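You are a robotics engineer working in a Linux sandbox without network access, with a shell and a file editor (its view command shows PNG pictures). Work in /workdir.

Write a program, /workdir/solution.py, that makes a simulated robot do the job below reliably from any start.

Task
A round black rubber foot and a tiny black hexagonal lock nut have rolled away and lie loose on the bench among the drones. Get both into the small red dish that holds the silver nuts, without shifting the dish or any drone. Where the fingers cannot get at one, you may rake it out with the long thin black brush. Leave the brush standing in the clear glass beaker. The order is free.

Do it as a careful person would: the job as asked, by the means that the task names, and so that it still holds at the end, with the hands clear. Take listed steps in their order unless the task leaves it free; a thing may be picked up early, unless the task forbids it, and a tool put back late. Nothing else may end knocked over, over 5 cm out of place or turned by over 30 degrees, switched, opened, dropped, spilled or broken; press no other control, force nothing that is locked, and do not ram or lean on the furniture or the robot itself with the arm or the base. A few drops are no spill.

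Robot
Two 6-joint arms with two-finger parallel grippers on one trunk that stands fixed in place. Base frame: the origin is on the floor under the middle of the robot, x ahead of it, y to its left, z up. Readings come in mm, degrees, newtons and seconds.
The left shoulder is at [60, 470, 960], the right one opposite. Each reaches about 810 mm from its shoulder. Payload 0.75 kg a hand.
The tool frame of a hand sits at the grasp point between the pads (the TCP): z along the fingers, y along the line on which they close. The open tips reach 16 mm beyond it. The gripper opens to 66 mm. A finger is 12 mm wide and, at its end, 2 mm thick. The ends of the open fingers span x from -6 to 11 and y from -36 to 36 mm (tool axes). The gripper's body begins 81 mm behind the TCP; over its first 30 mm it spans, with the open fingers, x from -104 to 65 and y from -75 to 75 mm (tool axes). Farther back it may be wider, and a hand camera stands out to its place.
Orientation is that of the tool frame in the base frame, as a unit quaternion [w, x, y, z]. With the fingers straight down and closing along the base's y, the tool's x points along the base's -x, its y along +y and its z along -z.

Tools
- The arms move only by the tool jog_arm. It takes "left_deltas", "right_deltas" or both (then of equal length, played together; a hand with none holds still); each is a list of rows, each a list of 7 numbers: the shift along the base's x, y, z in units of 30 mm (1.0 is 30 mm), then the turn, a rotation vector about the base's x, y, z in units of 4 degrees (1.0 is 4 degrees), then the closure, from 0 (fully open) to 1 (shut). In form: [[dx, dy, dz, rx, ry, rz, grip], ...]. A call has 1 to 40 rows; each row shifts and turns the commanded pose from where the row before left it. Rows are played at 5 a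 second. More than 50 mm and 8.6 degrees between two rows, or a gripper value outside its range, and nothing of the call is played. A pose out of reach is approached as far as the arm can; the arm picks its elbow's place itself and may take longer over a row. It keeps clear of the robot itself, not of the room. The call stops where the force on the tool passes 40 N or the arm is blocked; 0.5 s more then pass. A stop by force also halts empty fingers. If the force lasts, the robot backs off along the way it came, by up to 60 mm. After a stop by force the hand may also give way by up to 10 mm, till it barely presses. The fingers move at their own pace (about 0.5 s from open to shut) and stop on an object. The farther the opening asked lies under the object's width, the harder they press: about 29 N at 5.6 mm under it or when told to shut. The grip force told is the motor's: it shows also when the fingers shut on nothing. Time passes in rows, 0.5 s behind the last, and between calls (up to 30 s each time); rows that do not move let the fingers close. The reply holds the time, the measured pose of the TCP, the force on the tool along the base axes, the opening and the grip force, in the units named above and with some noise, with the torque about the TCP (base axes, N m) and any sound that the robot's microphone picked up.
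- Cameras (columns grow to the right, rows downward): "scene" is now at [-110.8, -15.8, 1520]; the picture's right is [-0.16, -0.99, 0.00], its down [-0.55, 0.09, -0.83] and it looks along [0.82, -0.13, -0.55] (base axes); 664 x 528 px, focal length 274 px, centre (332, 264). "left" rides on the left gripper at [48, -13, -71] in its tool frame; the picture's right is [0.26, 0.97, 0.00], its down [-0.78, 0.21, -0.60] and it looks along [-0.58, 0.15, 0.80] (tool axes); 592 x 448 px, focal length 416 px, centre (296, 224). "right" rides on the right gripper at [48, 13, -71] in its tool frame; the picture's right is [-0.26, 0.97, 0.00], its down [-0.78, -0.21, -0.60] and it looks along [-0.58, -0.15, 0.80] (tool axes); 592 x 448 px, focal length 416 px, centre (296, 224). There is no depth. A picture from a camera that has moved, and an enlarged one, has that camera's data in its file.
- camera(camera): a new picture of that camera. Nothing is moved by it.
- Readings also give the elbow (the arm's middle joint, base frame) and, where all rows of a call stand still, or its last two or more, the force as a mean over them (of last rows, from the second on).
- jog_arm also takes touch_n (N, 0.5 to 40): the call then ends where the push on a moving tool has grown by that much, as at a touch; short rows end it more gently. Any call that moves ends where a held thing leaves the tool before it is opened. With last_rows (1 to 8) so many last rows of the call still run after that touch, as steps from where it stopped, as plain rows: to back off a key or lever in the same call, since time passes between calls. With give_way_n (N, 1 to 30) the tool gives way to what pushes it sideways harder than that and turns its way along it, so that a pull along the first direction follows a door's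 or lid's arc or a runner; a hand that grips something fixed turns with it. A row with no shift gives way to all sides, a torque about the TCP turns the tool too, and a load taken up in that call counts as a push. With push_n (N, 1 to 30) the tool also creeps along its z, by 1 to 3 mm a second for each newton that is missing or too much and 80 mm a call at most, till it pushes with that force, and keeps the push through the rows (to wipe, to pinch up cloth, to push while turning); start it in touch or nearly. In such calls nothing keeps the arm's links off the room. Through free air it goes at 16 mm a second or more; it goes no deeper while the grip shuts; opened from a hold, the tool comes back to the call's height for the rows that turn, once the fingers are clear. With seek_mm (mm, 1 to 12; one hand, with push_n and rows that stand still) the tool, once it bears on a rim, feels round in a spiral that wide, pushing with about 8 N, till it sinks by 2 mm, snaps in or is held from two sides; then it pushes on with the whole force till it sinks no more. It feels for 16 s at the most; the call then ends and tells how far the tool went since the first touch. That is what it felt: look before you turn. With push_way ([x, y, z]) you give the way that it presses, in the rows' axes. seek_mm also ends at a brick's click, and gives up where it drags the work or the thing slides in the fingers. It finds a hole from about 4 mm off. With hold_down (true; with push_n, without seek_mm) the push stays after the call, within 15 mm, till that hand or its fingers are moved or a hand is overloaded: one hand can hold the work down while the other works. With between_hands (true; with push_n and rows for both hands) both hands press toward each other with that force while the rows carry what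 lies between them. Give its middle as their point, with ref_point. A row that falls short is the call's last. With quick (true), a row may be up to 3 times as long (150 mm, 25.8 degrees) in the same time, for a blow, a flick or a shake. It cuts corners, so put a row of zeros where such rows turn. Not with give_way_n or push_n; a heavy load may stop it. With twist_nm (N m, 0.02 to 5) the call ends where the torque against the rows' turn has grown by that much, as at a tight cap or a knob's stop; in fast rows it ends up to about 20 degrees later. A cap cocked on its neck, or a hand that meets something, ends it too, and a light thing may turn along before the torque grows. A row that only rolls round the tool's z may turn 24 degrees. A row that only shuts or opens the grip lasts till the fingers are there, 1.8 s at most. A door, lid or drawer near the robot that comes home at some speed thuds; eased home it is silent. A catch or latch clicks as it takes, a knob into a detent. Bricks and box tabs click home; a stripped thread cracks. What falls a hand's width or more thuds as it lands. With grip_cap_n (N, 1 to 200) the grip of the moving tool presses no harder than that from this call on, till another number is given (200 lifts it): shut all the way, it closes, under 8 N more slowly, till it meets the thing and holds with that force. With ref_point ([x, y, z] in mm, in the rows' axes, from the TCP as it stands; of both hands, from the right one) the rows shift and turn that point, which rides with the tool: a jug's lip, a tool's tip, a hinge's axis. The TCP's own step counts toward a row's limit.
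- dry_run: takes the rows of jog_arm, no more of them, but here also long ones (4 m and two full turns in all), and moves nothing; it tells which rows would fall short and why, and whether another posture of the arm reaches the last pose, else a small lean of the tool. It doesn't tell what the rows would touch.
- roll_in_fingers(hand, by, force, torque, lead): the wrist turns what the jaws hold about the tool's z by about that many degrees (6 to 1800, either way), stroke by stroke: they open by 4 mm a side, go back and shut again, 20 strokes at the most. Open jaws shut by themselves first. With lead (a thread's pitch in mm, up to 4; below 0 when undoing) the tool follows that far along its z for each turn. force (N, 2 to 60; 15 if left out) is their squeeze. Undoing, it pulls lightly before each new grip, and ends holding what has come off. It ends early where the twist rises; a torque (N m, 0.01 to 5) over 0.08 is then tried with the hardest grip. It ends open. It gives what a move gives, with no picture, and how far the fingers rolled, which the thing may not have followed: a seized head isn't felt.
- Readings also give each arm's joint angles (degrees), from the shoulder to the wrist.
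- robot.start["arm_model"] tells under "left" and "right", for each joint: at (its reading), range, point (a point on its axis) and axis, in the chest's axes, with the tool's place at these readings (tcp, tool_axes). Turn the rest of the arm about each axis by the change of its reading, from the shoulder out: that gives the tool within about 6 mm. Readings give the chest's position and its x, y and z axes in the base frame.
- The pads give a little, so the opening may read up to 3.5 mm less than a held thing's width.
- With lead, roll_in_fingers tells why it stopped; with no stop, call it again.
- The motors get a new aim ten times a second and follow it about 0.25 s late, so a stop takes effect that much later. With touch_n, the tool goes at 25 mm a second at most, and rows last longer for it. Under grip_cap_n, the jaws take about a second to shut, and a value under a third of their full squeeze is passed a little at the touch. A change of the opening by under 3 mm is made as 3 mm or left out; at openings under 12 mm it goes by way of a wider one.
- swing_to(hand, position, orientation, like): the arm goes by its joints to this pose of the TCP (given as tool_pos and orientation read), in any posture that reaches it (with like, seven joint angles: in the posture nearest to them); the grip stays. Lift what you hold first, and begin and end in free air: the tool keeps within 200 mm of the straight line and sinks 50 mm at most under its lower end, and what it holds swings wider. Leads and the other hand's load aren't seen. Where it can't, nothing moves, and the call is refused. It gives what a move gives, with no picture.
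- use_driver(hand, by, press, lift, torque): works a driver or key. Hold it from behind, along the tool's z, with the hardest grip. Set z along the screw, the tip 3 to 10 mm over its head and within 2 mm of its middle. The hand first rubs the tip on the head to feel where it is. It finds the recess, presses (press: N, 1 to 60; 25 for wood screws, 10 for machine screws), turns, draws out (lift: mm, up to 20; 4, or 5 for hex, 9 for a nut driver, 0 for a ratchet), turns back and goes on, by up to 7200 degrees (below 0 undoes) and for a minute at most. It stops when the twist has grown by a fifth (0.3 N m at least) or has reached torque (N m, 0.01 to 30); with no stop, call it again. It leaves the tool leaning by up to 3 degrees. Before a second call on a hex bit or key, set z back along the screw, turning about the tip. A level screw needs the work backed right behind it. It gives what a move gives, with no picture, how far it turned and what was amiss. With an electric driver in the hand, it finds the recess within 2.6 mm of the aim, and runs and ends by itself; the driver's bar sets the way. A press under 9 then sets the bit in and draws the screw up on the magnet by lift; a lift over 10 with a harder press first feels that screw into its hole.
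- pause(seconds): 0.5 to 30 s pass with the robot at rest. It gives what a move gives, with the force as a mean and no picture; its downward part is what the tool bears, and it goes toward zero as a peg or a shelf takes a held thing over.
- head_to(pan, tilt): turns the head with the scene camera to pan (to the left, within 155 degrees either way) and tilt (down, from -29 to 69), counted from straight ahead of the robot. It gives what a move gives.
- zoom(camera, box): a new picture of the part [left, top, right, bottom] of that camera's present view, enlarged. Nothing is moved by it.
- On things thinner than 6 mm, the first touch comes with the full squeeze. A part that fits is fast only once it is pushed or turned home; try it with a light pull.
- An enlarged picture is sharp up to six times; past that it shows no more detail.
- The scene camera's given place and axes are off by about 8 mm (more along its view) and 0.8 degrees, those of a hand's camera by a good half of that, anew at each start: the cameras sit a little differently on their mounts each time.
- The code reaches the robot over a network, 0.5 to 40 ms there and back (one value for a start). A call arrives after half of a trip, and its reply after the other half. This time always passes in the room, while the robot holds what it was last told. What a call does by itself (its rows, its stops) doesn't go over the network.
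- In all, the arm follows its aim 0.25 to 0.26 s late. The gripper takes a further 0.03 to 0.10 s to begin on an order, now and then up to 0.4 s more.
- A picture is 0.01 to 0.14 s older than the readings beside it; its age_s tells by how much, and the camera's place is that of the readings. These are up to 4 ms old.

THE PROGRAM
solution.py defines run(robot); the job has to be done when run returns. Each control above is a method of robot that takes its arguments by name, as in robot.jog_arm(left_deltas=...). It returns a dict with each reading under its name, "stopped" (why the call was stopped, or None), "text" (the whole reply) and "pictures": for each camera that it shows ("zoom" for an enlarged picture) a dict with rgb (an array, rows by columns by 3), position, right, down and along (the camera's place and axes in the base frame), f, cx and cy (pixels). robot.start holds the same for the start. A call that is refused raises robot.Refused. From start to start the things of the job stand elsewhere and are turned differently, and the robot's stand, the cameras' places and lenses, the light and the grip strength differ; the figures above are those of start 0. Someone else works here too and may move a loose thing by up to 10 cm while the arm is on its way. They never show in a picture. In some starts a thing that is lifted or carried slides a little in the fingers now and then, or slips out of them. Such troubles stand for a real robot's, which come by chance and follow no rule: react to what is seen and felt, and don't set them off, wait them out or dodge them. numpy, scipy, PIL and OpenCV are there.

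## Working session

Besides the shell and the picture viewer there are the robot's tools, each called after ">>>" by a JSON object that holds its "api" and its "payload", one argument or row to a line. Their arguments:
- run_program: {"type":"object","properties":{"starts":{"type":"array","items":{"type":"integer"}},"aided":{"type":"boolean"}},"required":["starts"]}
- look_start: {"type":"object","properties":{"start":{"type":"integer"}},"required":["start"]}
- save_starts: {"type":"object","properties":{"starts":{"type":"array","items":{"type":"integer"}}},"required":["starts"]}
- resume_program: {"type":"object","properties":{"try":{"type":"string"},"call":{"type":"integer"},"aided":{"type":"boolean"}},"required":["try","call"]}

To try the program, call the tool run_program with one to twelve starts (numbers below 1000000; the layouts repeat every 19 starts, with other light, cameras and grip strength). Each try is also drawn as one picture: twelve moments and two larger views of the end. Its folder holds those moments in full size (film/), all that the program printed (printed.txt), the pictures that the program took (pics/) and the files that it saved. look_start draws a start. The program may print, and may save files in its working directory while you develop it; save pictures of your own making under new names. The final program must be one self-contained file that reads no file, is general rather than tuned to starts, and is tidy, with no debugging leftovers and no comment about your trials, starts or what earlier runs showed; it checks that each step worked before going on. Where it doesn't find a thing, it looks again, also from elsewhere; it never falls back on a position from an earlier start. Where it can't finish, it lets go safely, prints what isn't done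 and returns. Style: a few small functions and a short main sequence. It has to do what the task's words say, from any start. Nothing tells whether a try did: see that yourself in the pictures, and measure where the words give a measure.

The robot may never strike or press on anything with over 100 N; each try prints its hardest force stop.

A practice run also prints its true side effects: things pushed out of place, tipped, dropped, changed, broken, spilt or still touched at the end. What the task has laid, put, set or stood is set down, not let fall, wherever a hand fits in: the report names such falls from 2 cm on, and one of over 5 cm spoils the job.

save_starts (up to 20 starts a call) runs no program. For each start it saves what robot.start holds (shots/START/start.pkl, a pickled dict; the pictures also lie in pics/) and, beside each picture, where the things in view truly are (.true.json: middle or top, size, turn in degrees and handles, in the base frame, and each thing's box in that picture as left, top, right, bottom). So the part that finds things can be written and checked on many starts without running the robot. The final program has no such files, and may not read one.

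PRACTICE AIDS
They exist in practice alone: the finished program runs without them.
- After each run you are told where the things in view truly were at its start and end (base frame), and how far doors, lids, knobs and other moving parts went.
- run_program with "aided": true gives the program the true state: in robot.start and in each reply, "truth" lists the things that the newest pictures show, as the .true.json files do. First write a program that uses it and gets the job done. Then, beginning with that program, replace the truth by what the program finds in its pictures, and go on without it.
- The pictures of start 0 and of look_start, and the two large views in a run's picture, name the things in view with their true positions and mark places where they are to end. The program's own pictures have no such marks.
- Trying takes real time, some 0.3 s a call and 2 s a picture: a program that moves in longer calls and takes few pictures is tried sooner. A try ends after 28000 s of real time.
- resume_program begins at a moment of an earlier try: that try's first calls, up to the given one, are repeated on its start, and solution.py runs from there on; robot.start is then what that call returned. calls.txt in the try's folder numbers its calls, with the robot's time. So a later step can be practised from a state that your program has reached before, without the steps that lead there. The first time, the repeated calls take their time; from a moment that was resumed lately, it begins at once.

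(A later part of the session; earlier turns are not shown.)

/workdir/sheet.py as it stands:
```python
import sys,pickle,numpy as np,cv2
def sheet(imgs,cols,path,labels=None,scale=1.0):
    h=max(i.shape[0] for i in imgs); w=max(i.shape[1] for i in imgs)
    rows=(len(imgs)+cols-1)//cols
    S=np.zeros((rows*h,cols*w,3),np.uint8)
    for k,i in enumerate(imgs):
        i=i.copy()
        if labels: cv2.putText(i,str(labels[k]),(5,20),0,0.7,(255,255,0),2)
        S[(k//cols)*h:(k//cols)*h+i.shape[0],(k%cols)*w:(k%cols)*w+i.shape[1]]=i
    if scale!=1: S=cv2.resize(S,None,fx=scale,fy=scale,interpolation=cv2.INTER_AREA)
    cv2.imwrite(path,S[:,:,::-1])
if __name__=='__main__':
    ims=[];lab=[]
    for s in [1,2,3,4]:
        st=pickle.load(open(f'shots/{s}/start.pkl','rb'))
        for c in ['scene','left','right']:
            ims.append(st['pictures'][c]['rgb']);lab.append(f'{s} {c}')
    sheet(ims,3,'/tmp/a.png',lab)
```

View /tmp/a.png

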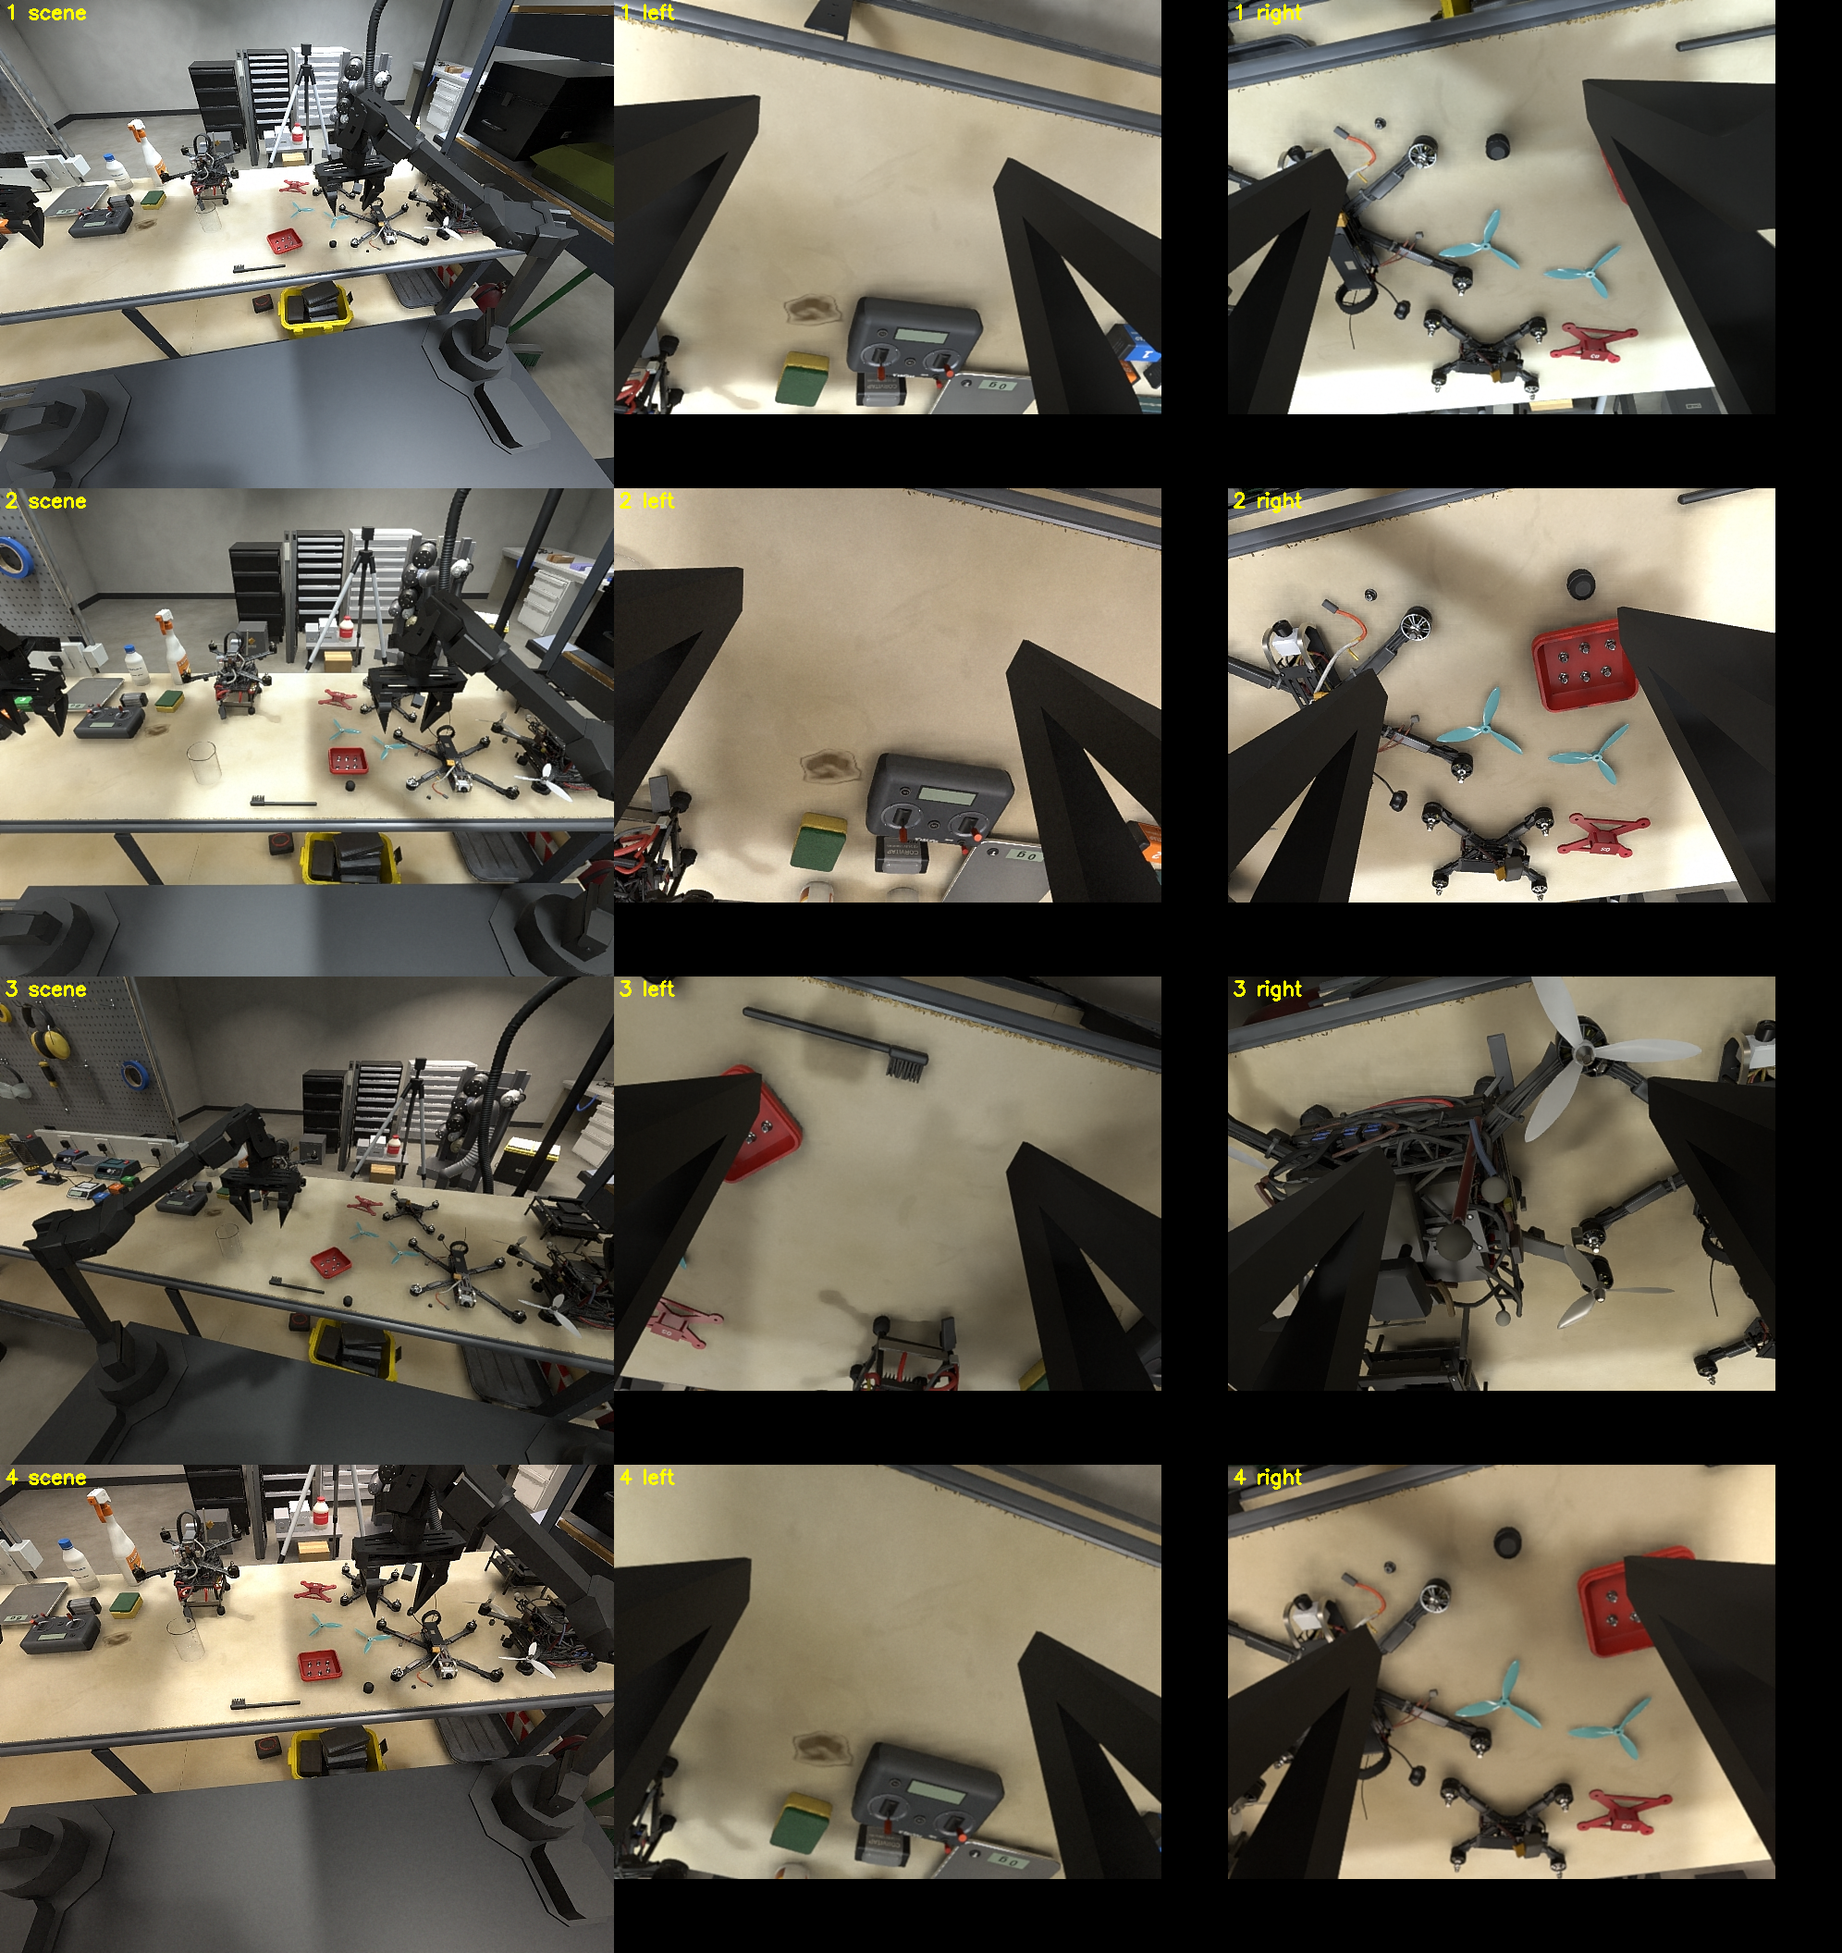

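```bash
mkdir -p /workdir/dev && cd /workdir && cat > dev/base0.py <<'E'
import numpy as np, pickle, time, cv2
from scipy.spatial.transform import Rotation as Rot
LOG=[]
def rec(tag,r):
    LOG.append((tag,r)); return r
def save():
    pickle.dump(LOG,open('log.pkl','wb'))
def pose(r,h):
    q=r[h+'_orientation']; return np.array(r[h+'_tool_pos']),Rot.from_quat([q[1],q[2],q[3],q[0]]).as_matrix()
DOWN=np.diag([-1.,1,-1])
def ori(yaw=0,tilt=0,az=0):
    a=np.radians(az)
    return (Rot.from_rotvec(np.radians(tilt)*np.array([np.sin(a),-np.cos(a),0]))*Rot.from_euler('z',yaw,degrees=True)).as_matrix()@DOWN
class Arm:
    def __init__(s,robot,h):
        s.robot=robot;s.h=h;s.p,s.R=pose(robot.start,h);s.g=0.
    def go(s,p=None,R=None,g=None,step=30,rstep=6,hold=1,**kw):
        p=s.p if p is None else np.array(p,float);R=s.R if R is None else R
        if g is not None:s.g=g
        rv=Rot.from_matrix(R@s.R.T).as_rotvec(degrees=True);d=p-s.p
        n=int(max(1,np.ceil(np.linalg.norm(d)/step),np.ceil(np.linalg.norm(rv)/rstep)))
        rows=[list(d/n/30)+list(rv/n/4)+[s.g]]*n+[[0]*6+[s.g]]*hold
        for i in range(0,len(rows),40):
            t=time.time()
            r=s.robot.jog_arm(**{s.h+'_deltas':[[float(x) for x in w] for w in rows[i:i+40]]},**kw)
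        s.p,s.R=p,R
        q,Q=pose(r,s.h)
        print(s.h,'cmd',p.round(1),'err',(q-p).round(1),Rot.from_matrix(Q@R.T).as_rotvec(degrees=True).round(1),'F',r[s.h+'_wrist_force'],'op',r[s.h+'_opening'],'J',r[s.h+'_joint angles'],r['stopped'],list(r['pictures']),'t',r['clock'],round(time.time()-t,2))
        r['cmd']=(s.h,p,R,s.g)
        return rec('go',r)
E
cat dev/base0.py > solution.py; cat >> solution.py <<'E'
def run(robot):
    rec('start',robot.start)
    L,Rr=Arm(robot,'left'),Arm(robot,'right')
    print(L.go([270,330,1200],ori(0,15,-30))['text'])
    Rr.go([250,-330,1220],ori(0,15,30))
    r=rec('head',robot.head_to(pan=0,tilt=47)); print(r['text'],list(r['pictures']))
    t=time.time();r=rec('cam',robot.camera(camera='scene'));print(r['text'],time.time()-t)
    for box in ([166,132,498,396],[332,200,443,288],[221,200,443,376],[200,200,300,300],[150,220,500,320]):
        r=rec('zoom',robot.zoom(camera='scene',box=box)); p=r['pictures']['zoom']; print({k:(v if k!='rgb' else v.shape) for k,v in p.items()})
    print(r['text'])
    for g in (0,0.25,0.5,0.75,1):
        Rr.go([400,-130,1100],ori(0),g=g,hold=3); rec('cam',robot.camera(camera='right'))
    Rr.go(g=0)
    for d in ([0,0,-5],[0,0,-5],[0,0,5],[0,0,5],[2,0,0],[2,0,0],[2,0,0],[-2,0,0],[-2,0,0],[-2,0,0],[0,2,0],[0,2,0],[0,2,0],[0,-2,0],[0,-2,0],[0,-2,0],[0,0,0],[0,0,0]):
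        Rr.go(Rr.p+d)
    rec('cam',robot.camera(camera='scene'))
    rec('zoom',robot.zoom(camera='scene',box=[270,100,500,283]))
    Rr.go([400,-130,1100],ori(90))
    rec('zoom',robot.zoom(camera='scene',box=[270,100,500,283]))
    save()
E
```

```text
(no output)
```

>>> {"api": "run_program", "payload": {
  "starts": [0],
  "aided": true
}}

```text
start 0: the program ran to its end; ended at 38 s after 42 calls; force stops 0; side effects: none; picture: runs/002_start0/film.png
truly, at the start (base frame, mm): rubber foot middle [480.0, -165.0, 911.0], turned -97.0 degrees; nut dish middle [513.0, -24.0, 911.0], turned 171.0 degrees; lock nut middle [410.0, -263.0, 904.0], turned -70.0 degrees; flux brush middle [397.0, 102.0, 906.0], turned -90.0 degrees; lab beaker middle [582.0, 111.0, 947.0], turned -136.0 degrees; propeller nut middle [441.0, -225.0, 938.0], turned -90.0 degrees; long-range drone motor middle [441.0, -225.0, 920.0], turned to 0.0 degrees (shut 0.0, open 360.0); spare nut middle [487.0, -34.0, 906.0], turned -154.0 degrees; spare nut middle [494.0, -9.0, 906.0], turned 177.0 degrees; spare nut middle [510.0, -41.0, 906.0], turned -140.0 degrees; spare nut middle [518.0, -6.0, 906.0], turned -166.0 degrees; spare nut middle [533.0, -43.0, 906.0], turned -174.0 degrees; spare nut middle [544.0, -12.0, 906.0], turned -170.0 degrees; screw-on propeller middle [373.0, -475.0, 1000.0], turned -90.0 degrees; cargo drone motor middle [379.0, -486.0, 987.0], turned to -0.0 degrees (shut 0.0, open 360.0); long-range drone middle [535.0, -355.0, 945.0], turned -94.0 degrees
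truly, at the end (base frame, mm): rubber foot middle [480.0, -165.0, 911.0], turned -97.0 degrees; nut dish middle [513.0, -24.0, 911.0], turned 171.0 degrees; lock nut middle [410.0, -263.0, 904.0], turned -70.0 degrees; flux brush middle [397.0, 102.0, 906.0], turned -90.0 degrees; lab beaker middle [582.0, 111.0, 947.0], turned -136.0 degrees; propeller nut middle [441.0, -225.0, 938.0], turned -90.0 degrees; long-range drone motor middle [441.0, -225.0, 920.0], turned to 0.0 degrees (shut 0.0, open 360.0); spare nut middle [487.0, -34.0, 906.0], turned -154.0 degrees; spare nut middle [510.0, -41.0, 906.0], turned -140.0 degrees; spare nut middle [494.0, -9.0, 906.0], turned 177.0 degrees; spare nut middle [533.0, -43.0, 906.0], turned -174.0 degrees; spare nut middle [518.0, -6.0, 906.0], turned -166.0 degrees; spare nut middle [544.0, -12.0, 906.0], turned -170.0 degrees; propeller middle [582.0, -191.0, 904.0], turned 157.0 degrees; long-range drone middle [535.0, -355.0, 945.0], turned -94.0 degrees; long-range drone motor middle [640.0, -236.0, 920.0], turned to 0.0 degrees (shut 0.0, open 360.0)
truly, parts that move: long-range drone motor turns from 0 (shut) to 360 (open) degrees: 0 at the start, 0 to 0 on the way, 0 at the end; cargo drone motor turns from 0 (shut) to 360 (open) degrees: -0 at the start, -0 to -0 on the way, -0 at the end; cargo drone motor turns from 0 (shut) to 360 (open) degrees: -0 at the start, -0 to -0 on the way, -0 at the end; long-range drone motor turns from 0 (shut) to 360 (open) degrees: 0 at the start, 0 to 0 on the way, 0 at the end; long-range drone motor turns from 0 (shut) to 360 (open) degrees: 0 at the start, 0 to 0 on the way, 0 at the end; cargo drone motor turns from 0 (shut) to 360 (open) degrees: -0 at the start, -0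 to -0 on the way, -0 at the end; long-range drone motor turns from 0 (shut) to 360 (open) degrees: 0 at the start, 0 to 0 on the way, 0 at the end
.7, -16.6] op 65.9 J [44.7, 29.1, 0.0, 40.0, 0.4, 110.9, 44.6] None [] t 21.3 0.97
right cmd [ 402. -130. 1100.] err [-1.4 -1.9  0.5] [0.3 0.2 0.1] F [-21.2, -20.6, -17.5] op 65.9 J [44.7, 29.7, 0.0, 38.9, 0.4, 111.4, 44.7] None [] t 22.2 1.05
right cmd [ 404. -130. 1100.] err [-2.3 -1.5  1.7] [0.3 0.2 0. ] F [-20.5, -18.1, -15.3] op 65.9 J [44.6, 30.4, 0.0, 37.6, 0.4, 112.1, 44.7] None [] t 23.2 1.07
right cmd [ 406. -130. 1100.] err [-2.1 -0.7  1.5] [0.2 0.2 0. ] F [-20.8, -19.4, -17.4] op 65.9 J [44.5, 31.2, 0.0, 36.0, 0.4, 112.7, 44.6] None [] t 24.1 1.47
right cmd [ 404. -130. 1100.] err [-0.4 -0.6 -2.9] [-0.1  0.6  0. ] F [11.6, 11.0, 12.0] op 65.9 J [44.5, 31.2, 0.0, 37.1, 0.4, 112.3, 44.6] None [] t 25.0 1.0
right cmd [ 402. -130. 1100.] err [ 1.7 -0.8 -5.5] [-0.5  0.9  0. ] F [15.0, 14.6, 13.1] op 65.9 J [44.5, 31.2, 0.0, 37.7, 0.4, 112.1, 44.6] None [] t 26.0 1.02
right cmd [ 400. -130. 1100.] err [ 2.3  0.4 -8.5] [-0.6  1.1  0.1] F [18.6, 17.6, 13.1] op 65.9 J [44.7, 31.1, 0.0, 38.4, 0.4, 111.8, 44.7] None [] t 26.9 1.16
right cmd [ 400. -128. 1100.] err [ 1.6 -0.7 -8.5] [-0.6  1.1  0.1] F [-10.1, -10.3, -13.5] op 65.9 J [44.8, 31.1, 0.0, 38.3, 0.4, 111.8, 44.8] None [] t 27.9 1.09
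right cmd [ 400. -126. 1100.] err [ 0.7 -1.7 -5.2] [-0.3  0.8  0.1] F [-11.3, -13.0, -12.5] op 65.9 J [45.0, 31.1, 0.0, 37.6, 0.4, 112.0, 45.0] None [] t 28.8 1.24
right cmd [ 400. -124. 1100.] err [-0.2 -2.3 -1.6] [0.  0.3 0. ] F [-17.2, -19.3, -17.2] op 65.9 J [45.2, 31.2, 0.0, 36.9, 0.4, 112.3, 45.2] None [] t 29.7 1.42
right cmd [ 400. -126. 1100.] err [-0.2 -0.3 -1.6] [0.  0.3 0. ] F [4.9, 6.5, 6.0] op 65.9 J [45.2, 31.2, 0.0, 36.9, 0.4, 112.3, 45.2] None [] t 30.7 1.09
right cmd [ 400. -128. 1100.] err [ 0.1  0.7 -5.9] [-0.5  0.9 -0.1] F [14.9, 16.3, 12.7] op 65.9 J [45.1, 31.1, 0.0, 37.8, 0.4, 112.0, 45.2] None [] t 31.6 1.07
right cmd [ 400. -130. 1100.] err [ 0.6  2.  -8.4] [-0.6  1.1 -0.1] F [17.0, 18.1, 13.9] op 65.9 J [45.0, 31.1, 0.0, 38.4, 0.4, 111.8, 45.1] None [] t 32.5 1.1
right cmd [ 400. -130. 1100.] err [ 0.6  1.9 -8.4] [-0.6  1.1 -0.1] F [15.3, 17.3, 12.5] op 65.9 J [45.0, 31.1, 0.0, 38.4, 0.4, 111.7, 45.1] None [] t 33.5 0.99
right cmd [ 400. -130. 1100.] err [ 0.6  1.8 -8.5] [-0.6  1.1 -0.1] F [15.6, 15.6, 12.3] op 65.9 J [45.0, 31.1, 0.0, 38.5, 0.4, 111.7, 45.1] None [] t 34.4 1.06
right cmd [ 400. -130. 1100.] err [-1.5 -1.4  1. ] [-0.2  1.6 -0.5] F [-21.2, -20.5, -17.5] op 65.9 J [44.6, 31.1, 0.0, 36.4, 1.1, 113.8, -44.6] None [] t 38.3 3.82
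```

```bash
cd /workdir; ls runs/002_start0 runs/002_start0/* | head -80; cat runs/002_start0/printed.txt | cut -c1-260
```

```text
runs/002_start0/calls.txt
runs/002_start0/film.png
runs/002_start0/log.pkl
runs/002_start0/printed.txt
runs/002_start0/solution.py

runs/002_start0:
calls.txt
film
film.png
log.pkl
pics
printed.txt
solution.py

runs/002_start0/film:
00_0s.png
01_6s.png
02_6s.png
03_6s.png
04_12s.png
05_18s.png
06_23s.png
07_29s.png
08_34s.png
09_34s.png
10_34s.png
11_38s.png

runs/002_start0/pics:
000_left.json
000_left.png
000_right.json
000_right.png
000_scene.json
000_scene.png
005_scene.json
005_scene.png
006_zoom.json
006_zoom.png
007_zoom.json
007_zoom.png
008_zoom.json
008_zoom.png
009_zoom.json
009_zoom.png
010_zoom.json
010_zoom.png
012_right.json
012_right.png
014_right.json
014_right.png
017_right.json
017_right.png
019_right.json
019_right.png
021_right.json
021_right.png
045_scene.json
045_scene.png
046_zoom.json
046_zoom.png
048_zoom.json
048_zoom.png
left cmd [ 270.  330. 1200.] err [ 1.  -0.1  1.7] [0.  0.7 0.1] F [7.2, -6.7, 12.7] op 65.9 J [34.2, -23.2, 0.0, 86.2, -0.7, 102.6, 34.0] None [] t 2.4 2.46
clock: 2.4
left_tool_pos: [271.0, 329.9, 1201.7]
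left_orientation: [0.107, -0.001, 0.992, -0.065]
left_wrist_force: [7.2, -6.7, 12.7]
left_moment: [0.28, 0.25, 0.06]
left_opening: 65.9
left_finger_force: 0.1
left_joint angles: [34.2, -23.2, 0.0, 86.2, -0.7, 102.6, 34.0]
left_elbow: [7.0, 505.9, 1259.0]
right_tool_pos: [261.9, -125.4, 1181.4]
right_orientation: [-0.003, -0.001, 1.0, -0.004]
right_wrist_force: [2.3, 3.3, 5.1]
right_moment: [-0.05, 0.1, 0.06]
right_opening: 65.9
right_finger_force: 0.0
right_joint angles: [59.6, 16.5, 0.0, 43.5, 0.1, 120.8, 59.5]
right_elbow: [131.8, -347.1, 1230.8]
left joints allow a turn about the tool's z of: [200.0, -140.0]
chest position: [-0.1, -0.1, 959.9]
chest axes: [[1.0, 0.0, 0.0], [0.0, 1.0, 0.0], [0.0, 0.0, 1.0]]
head pan, tilt: [-9.3, 33.7]
right cmd [ 250. -330. 1220.] err [3.4 0.8 3.4] [-0.   0.7 -0.2] F [7.8, 8.2, 14.9] op 65.9 J [37.2, -23.5, 0.0, 81.7, -1.5, 107.6, 36.8] None [] t 4.5 2.4
clock: 5.7
left_tool_pos: [271.0, 330.2, 1201.4]
left_orientation: [0.107, -0.001, 0.992, -0.066]
left_wrist_force: [6.1, -5.8, 9.5]
left_moment: [0.24, 0.21, 0.08]
left_opening: 65.9
left_finger_force: 0.0
left_joint angles: [34.1, -23.3, 0.0, 86.4, -0.7, 102.5, 34.0]
left_elbow: [7.0, 505.9, 1259.0]
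right_tool_pos: [253.4, -329.3, 1223.2]
right_orientation: [0.107, 0.002, 0.992, 0.065]
right_wrist_force: [5.8, 6.2, 13.7]
right_moment: [-0.31, 0.33, -0.11]
right_opening: 65.9
right_finger_force: 0.1
right_joint angles: [37.2, -23.5, 0.0, 81.7, -1.5, 107.5, 36.8]
right_elbow: [8.1, -509.0, 1259.0]
chest position: [-0.1, -0.1, 959.9]
chest axes: [[1.0, 0.0, 0.0], [0.0, 1.0, 0.0], [0.0, 0.0, 1.0]]
head pan, tilt: [0.0, 47.0] []
taken 1.2772390842437744
{'position': array([-120.2,   -0. , 1498.5]), 'right': array([ 1.e-04, -1.e+00,  0.e+00]), 'down': array([-7.314e-01, -1.000e-04, -6.819e-01]), 'along': array([ 6.819e-01,  1.000e-04, -7.314e-01]), 'f': 548.0, 'cx': 332.0, 'cy': 264.0, 'age_s': 0.05, 'rgb': (5
{'position': array([-120.2,   -0. , 1498.5]), 'right': array([ 1.e-04, -1.e+00,  0.e+00]), 'down': array([-7.315e-01, -1.000e-04, -6.819e-01]), 'along': array([ 6.819e-01,  1.000e-04, -7.315e-01]), 'f': 1639.0, 'cx': 0.0, 'cy': 383.6, 'age_s': 0.046, 'rgb': (5
{'position': array([-120.2,   -0. , 1498.5]), 'right': array([ 1.e-04, -1.e+00,  0.e+00]), 'down': array([-7.315e-01, -1.000e-04, -6.819e-01]), 'along': array([ 6.819e-01,  1.000e-04, -7.315e-01]), 'f': 819.5, 'cx': 332.0, 'cy': 192.2, 'age_s': 0.053, 'rgb': (
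{'position': array([-120.2,   -0. , 1498.5]), 'right': array([ 1.e-04, -1.e+00,  0.e+00]), 'down': array([-7.315e-01, -1.000e-04, -6.819e-01]), 'along': array([ 6.819e-01,  1.000e-04, -7.315e-01]), 'f': 1446.7, 'cx': 765.0, 'cy': 337.9, 'age_s': 0.026, 'rgb': 
{'position': array([-120.2,   -0. , 1498.5]), 'right': array([ 1.e-04, -1.e+00,  0.e+00]), 'down': array([-7.315e-01, -1.000e-04, -6.819e-01]), 'along': array([ 6.819e-01,  1.000e-04, -7.315e-01]), 'f': 519.8, 'cx': 345.3, 'cy': 252.6, 'age_s': 0.023, 'rgb': (
1.90 times; it has an f, cx and cy of its own
right cmd [ 400. -130. 1100.] err [-0.2 -5.5  2.4] [ 0.2 -0.1  0.2] F [-20.1, -20.5, -16.4] op 65.9 J [44.5, 28.6, 0.0, 40.5, 0.1, 110.8, 44.4] None [] t 9.0 3.17
right cmd [ 400. -130. 1100.] err [-0.5 -5.3  2.8] [0.2 0.  0.2] F [-17.8, -18.7, -15.1] op 50.0 J [44.6, 28.7, 0.0, 40.2, 0.1, 111.0, 44.4] None [] t 10.6 1.4
right cmd [ 400. -130. 1100.] err [-1.2 -4.7  2.4] [0.3 0.1 0.3] F [-1.1, -2.4, 1.8] op 33.1 J [44.6, 28.7, 0.0, 40.3, 0.4, 111.0, 44.4] None [] t 12.2 1.88
right cmd [ 400. -130. 1100.] err [-1.1 -4.6  2.8] [0.3 0.2 0. ] F [-18.5, -18.6, -15.6] op 16.9 J [44.6, 28.8, 0.0, 40.0, 0.4, 111.1, 44.6] None [] t 13.8 1.27
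right cmd [ 400. -130. 1100.] err [-1.1 -4.5  2.8] [0.3 0.2 0. ] F [-13.8, -13.1, -10.0] op 0.0 J [44.6, 28.8, 0.0, 39.9, 0.4, 111.2, 44.6] None [] t 15.3 1.31
right cmd [ 400. -130. 1100.] err [-1.  -4.5  2.9] [0.3 0.1 0. ] F [-1.0, -1.4, -1.0] op 65.9 J [44.6, 28.8, 0.0, 39.9, 0.4, 111.1, 44.6] None [] t 17.5 1.98
right cmd [ 400. -130. 1095.] err [-0.3 -3.2  0.7] [0.1 0.5 0. ] F [9.2, 8.3, 10.5] op 65.9 J [44.6, 28.8, 0.0, 41.5, 0.4, 109.9, 44.6] None [] t 18.5 1.01
right cmd [ 400. -130. 1090.] err [ 0.5 -1.8 -0.4] [0.  0.6 0.1] F [10.8, 9.2, 11.1] op 65.9 J [44.6, 28.8, 0.0, 42.8, 0.4, 108.9, 44.7] None [] t 19.4 0.85
right cmd [ 400. -130. 1095.] err [-0.1 -2.6 -2.9] [0.  0.6 0.1] F [-16.7, -16.3, -13.7] op 65.9 J [44.7, 28.8, 0.0, 42.2, 0.4, 109.4, 44.7] None [] t 20.4 0.84
right cmd [ 400. -130. 1100.] err [-1.  -3.1  1. ] [0.3 0.2 0.1] F [-19.6, -19.7, -16.6] op 65.9 J [44.7, 29.1, 0.0, 40.0, 0.4, 110.9, 44.6] None [] t 21.3 0.97
right cmd [ 402. -130. 1100.] err [-1.4 -1.9  0.5] [0.3 0.2 0.1] F [-21.2, -20.6, -17.5] op 65.9 J [44.7, 29.7, 0.0, 38.9, 0.4, 111.4, 44.7] None [] t 22.2 1.05
right cmd [ 404. -130. 1100.] err [-2.3 -1.5  1.7] [0.3 0.2 0. ] F [-20.5, -18.1, -15.3] op 65.9 J [44.6, 30.4, 0.0, 37.6, 0.4, 112.1, 44.7] None [] t 23.2 1.07
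right cmd [ 406. -130. 1100.] err [-2.1 -0.7  1.5] [0.2 0.2 0. ] F [-20.8, -19.4, -17.4] op 65.9 J [44.5, 31.2, 0.0, 36.0, 0.4, 112.7, 44.6] None [] t 24.1 1.47
right cmd [ 404. -130. 1100.] err [-0.4 -0.6 -2.9] [-0.1  0.6  0. ] F [11.6, 11.0, 12.0] op 65.9 J [44.5, 31.2, 0.0, 37.1, 0.4, 112.3, 44.6] None [] t 25.0 1.0
right cmd [ 402. -130. 1100.] err [ 1.7 -0.8 -5.5] [-0.5  0.9  0. ] F [15.0, 14.6, 13.1] op 65.9 J [44.5, 31.2, 0.0, 37.7, 0.4, 112.1, 44.6] None [] t 26.0 1.02
right cmd [ 400. -130. 1100.] err [ 2.3  0.4 -8.5] [-0.6  1.1  0.1] F [18.6, 17.6, 13.1] op 65.9 J [44.7, 31.1, 0.0, 38.4, 0.4, 111.8, 44.7] None [] t 26.9 1.16
right cmd [ 400. -128. 1100.] err [ 1.6 -0.7 -8.5] [-0.6  1.1  0.1] F [-10.1, -10.3, -13.5] op 65.9 J [44.8, 31.1, 0.0, 38.3, 0.4, 111.8, 44.8] None [] t 27.9 1.09
right cmd [ 400. -126. 1100.] err [ 0.7 -1.7 -5.2] [-0.3  0.8  0.1] F [-11.3, -13.0, -12.5] op 65.9 J [45.0, 31.1, 0.0, 37.6, 0.4, 112.0, 45.0] None [] t 28.8 1.24
right cmd [ 400. -124. 1100.] err [-0.2 -2.3 -1.6] [0.  0.3 0. ] F [-17.2, -19.3, -17.2] op 65.9 J [45.2, 31.2, 0.0, 36.9, 0.4, 112.3, 45.2] None [] t 29.7 1.42
right cmd [ 400. -126. 1100.] err [-0.2 -0.3 -1.6] [0.  0.3 0. ] F [4.9, 6.5, 6.0] op 65.9 J [45.2, 31.2, 0.0, 36.9, 0.4, 112.3, 45.2] None [] t 30.7 1.09
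right cmd [ 400. -128. 1100.] err [ 0.1  0.7 -5.9] [-0.5  0.9 -0.1] F [14.9, 16.3, 12.7] op 65.9 J [45.1, 31.1, 0.0, 37.8, 0.4, 112.0, 45.2] None [] t 31.6 1.07
right cmd [ 400. -130. 1100.] err [ 0.6  2.  -8.4] [-0.6  1.1 -0.1] F [17.0, 18.1, 13.9] op 65.9 J [45.0, 31.1, 0.0, 38.4, 0.4, 111.8, 45.1] None [] t 32.5 1.1
right cmd [ 400. -130. 1100.] err [ 0.6  1.9 -8.4] [-0.6  1.1 -0.1] F [15.3, 17.3, 12.5] op 65.9 J [45.0, 31.1, 0.0, 38.4, 0.4, 111.7, 45.1] None [] t 33.5 0.99
right cmd [ 400. -130. 1100.] err [ 0.6  1.8 -8.5] [-0.6  1.1 -0.1] F [15.6, 15.6, 12.3] op 65.9 J [45.0, 31.1, 0.0, 38.5, 0.4, 111.7, 45.1] None [] t 34.4 1.06
right cmd [ 400. -130. 1100.] err [-1.5 -1.4  1. ] [-0.2  1.6 -0.5] F [-21.2, -20.5, -17.5] op 65.9 J [44.6, 31.1, 0.0, 36.4, 1.1, 113.8, -44.6] None [] t 38.3 3.82
```

```bash
cd /workdir; python3 - <<'E'
import cv2,sys
from sheet import sheet
n=['005_scene','006_zoom','008_zoom','007_zoom','046_zoom','048_zoom']
sheet([cv2.imread(f'runs/002_start0/pics/{k}.png')[:,:,::-1] for k in n],3,'/tmp/a.png',n)
n=['012_right','014_right','017_right','019_right','021_right']
sheet([cv2.imread(f'runs/002_start0/pics/{k}.png')[:,:,::-1] for k in n],3,'/tmp/b.png',n)
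import glob
for f in sorted(glob.glob('runs/002_start0/pics/*zoom.png')): print(f,cv2.imread(f).shape)
E
head -20 runs/002_start0/calls.txt | cut -c1-200
```

```text
runs/002_start0/pics/006_zoom.png (528, 664, 3)
runs/002_start0/pics/007_zoom.png (528, 664, 3)
runs/002_start0/pics/008_zoom.png (528, 664, 3)
runs/002_start0/pics/009_zoom.png (528, 664, 3)
runs/002_start0/pics/010_zoom.png (528, 664, 3)
runs/002_start0/pics/046_zoom.png (528, 664, 3)
runs/002_start0/pics/048_zoom.png (528, 664, 3)
1 2.4 s jog_arm
2 4.5 s jog_arm
3 5.7 s head_to
4 5.7 s camera
5 5.7 s zoom
6 5.8 s zoom
7 5.8 s zoom
8 5.8 s zoom
9 5.9 s zoom
10 9.0 s jog_arm
11 9.1 s camera
12 10.6 s jog_arm
13 10.6 s camera
14 12.2 s jog_arm
15 12.2 s camera
16 13.8 s jog_arm
17 13.8 s camera
18 15.3 s jog_arm
19 15.3 s camera
20 17.5 s jog_arm
```

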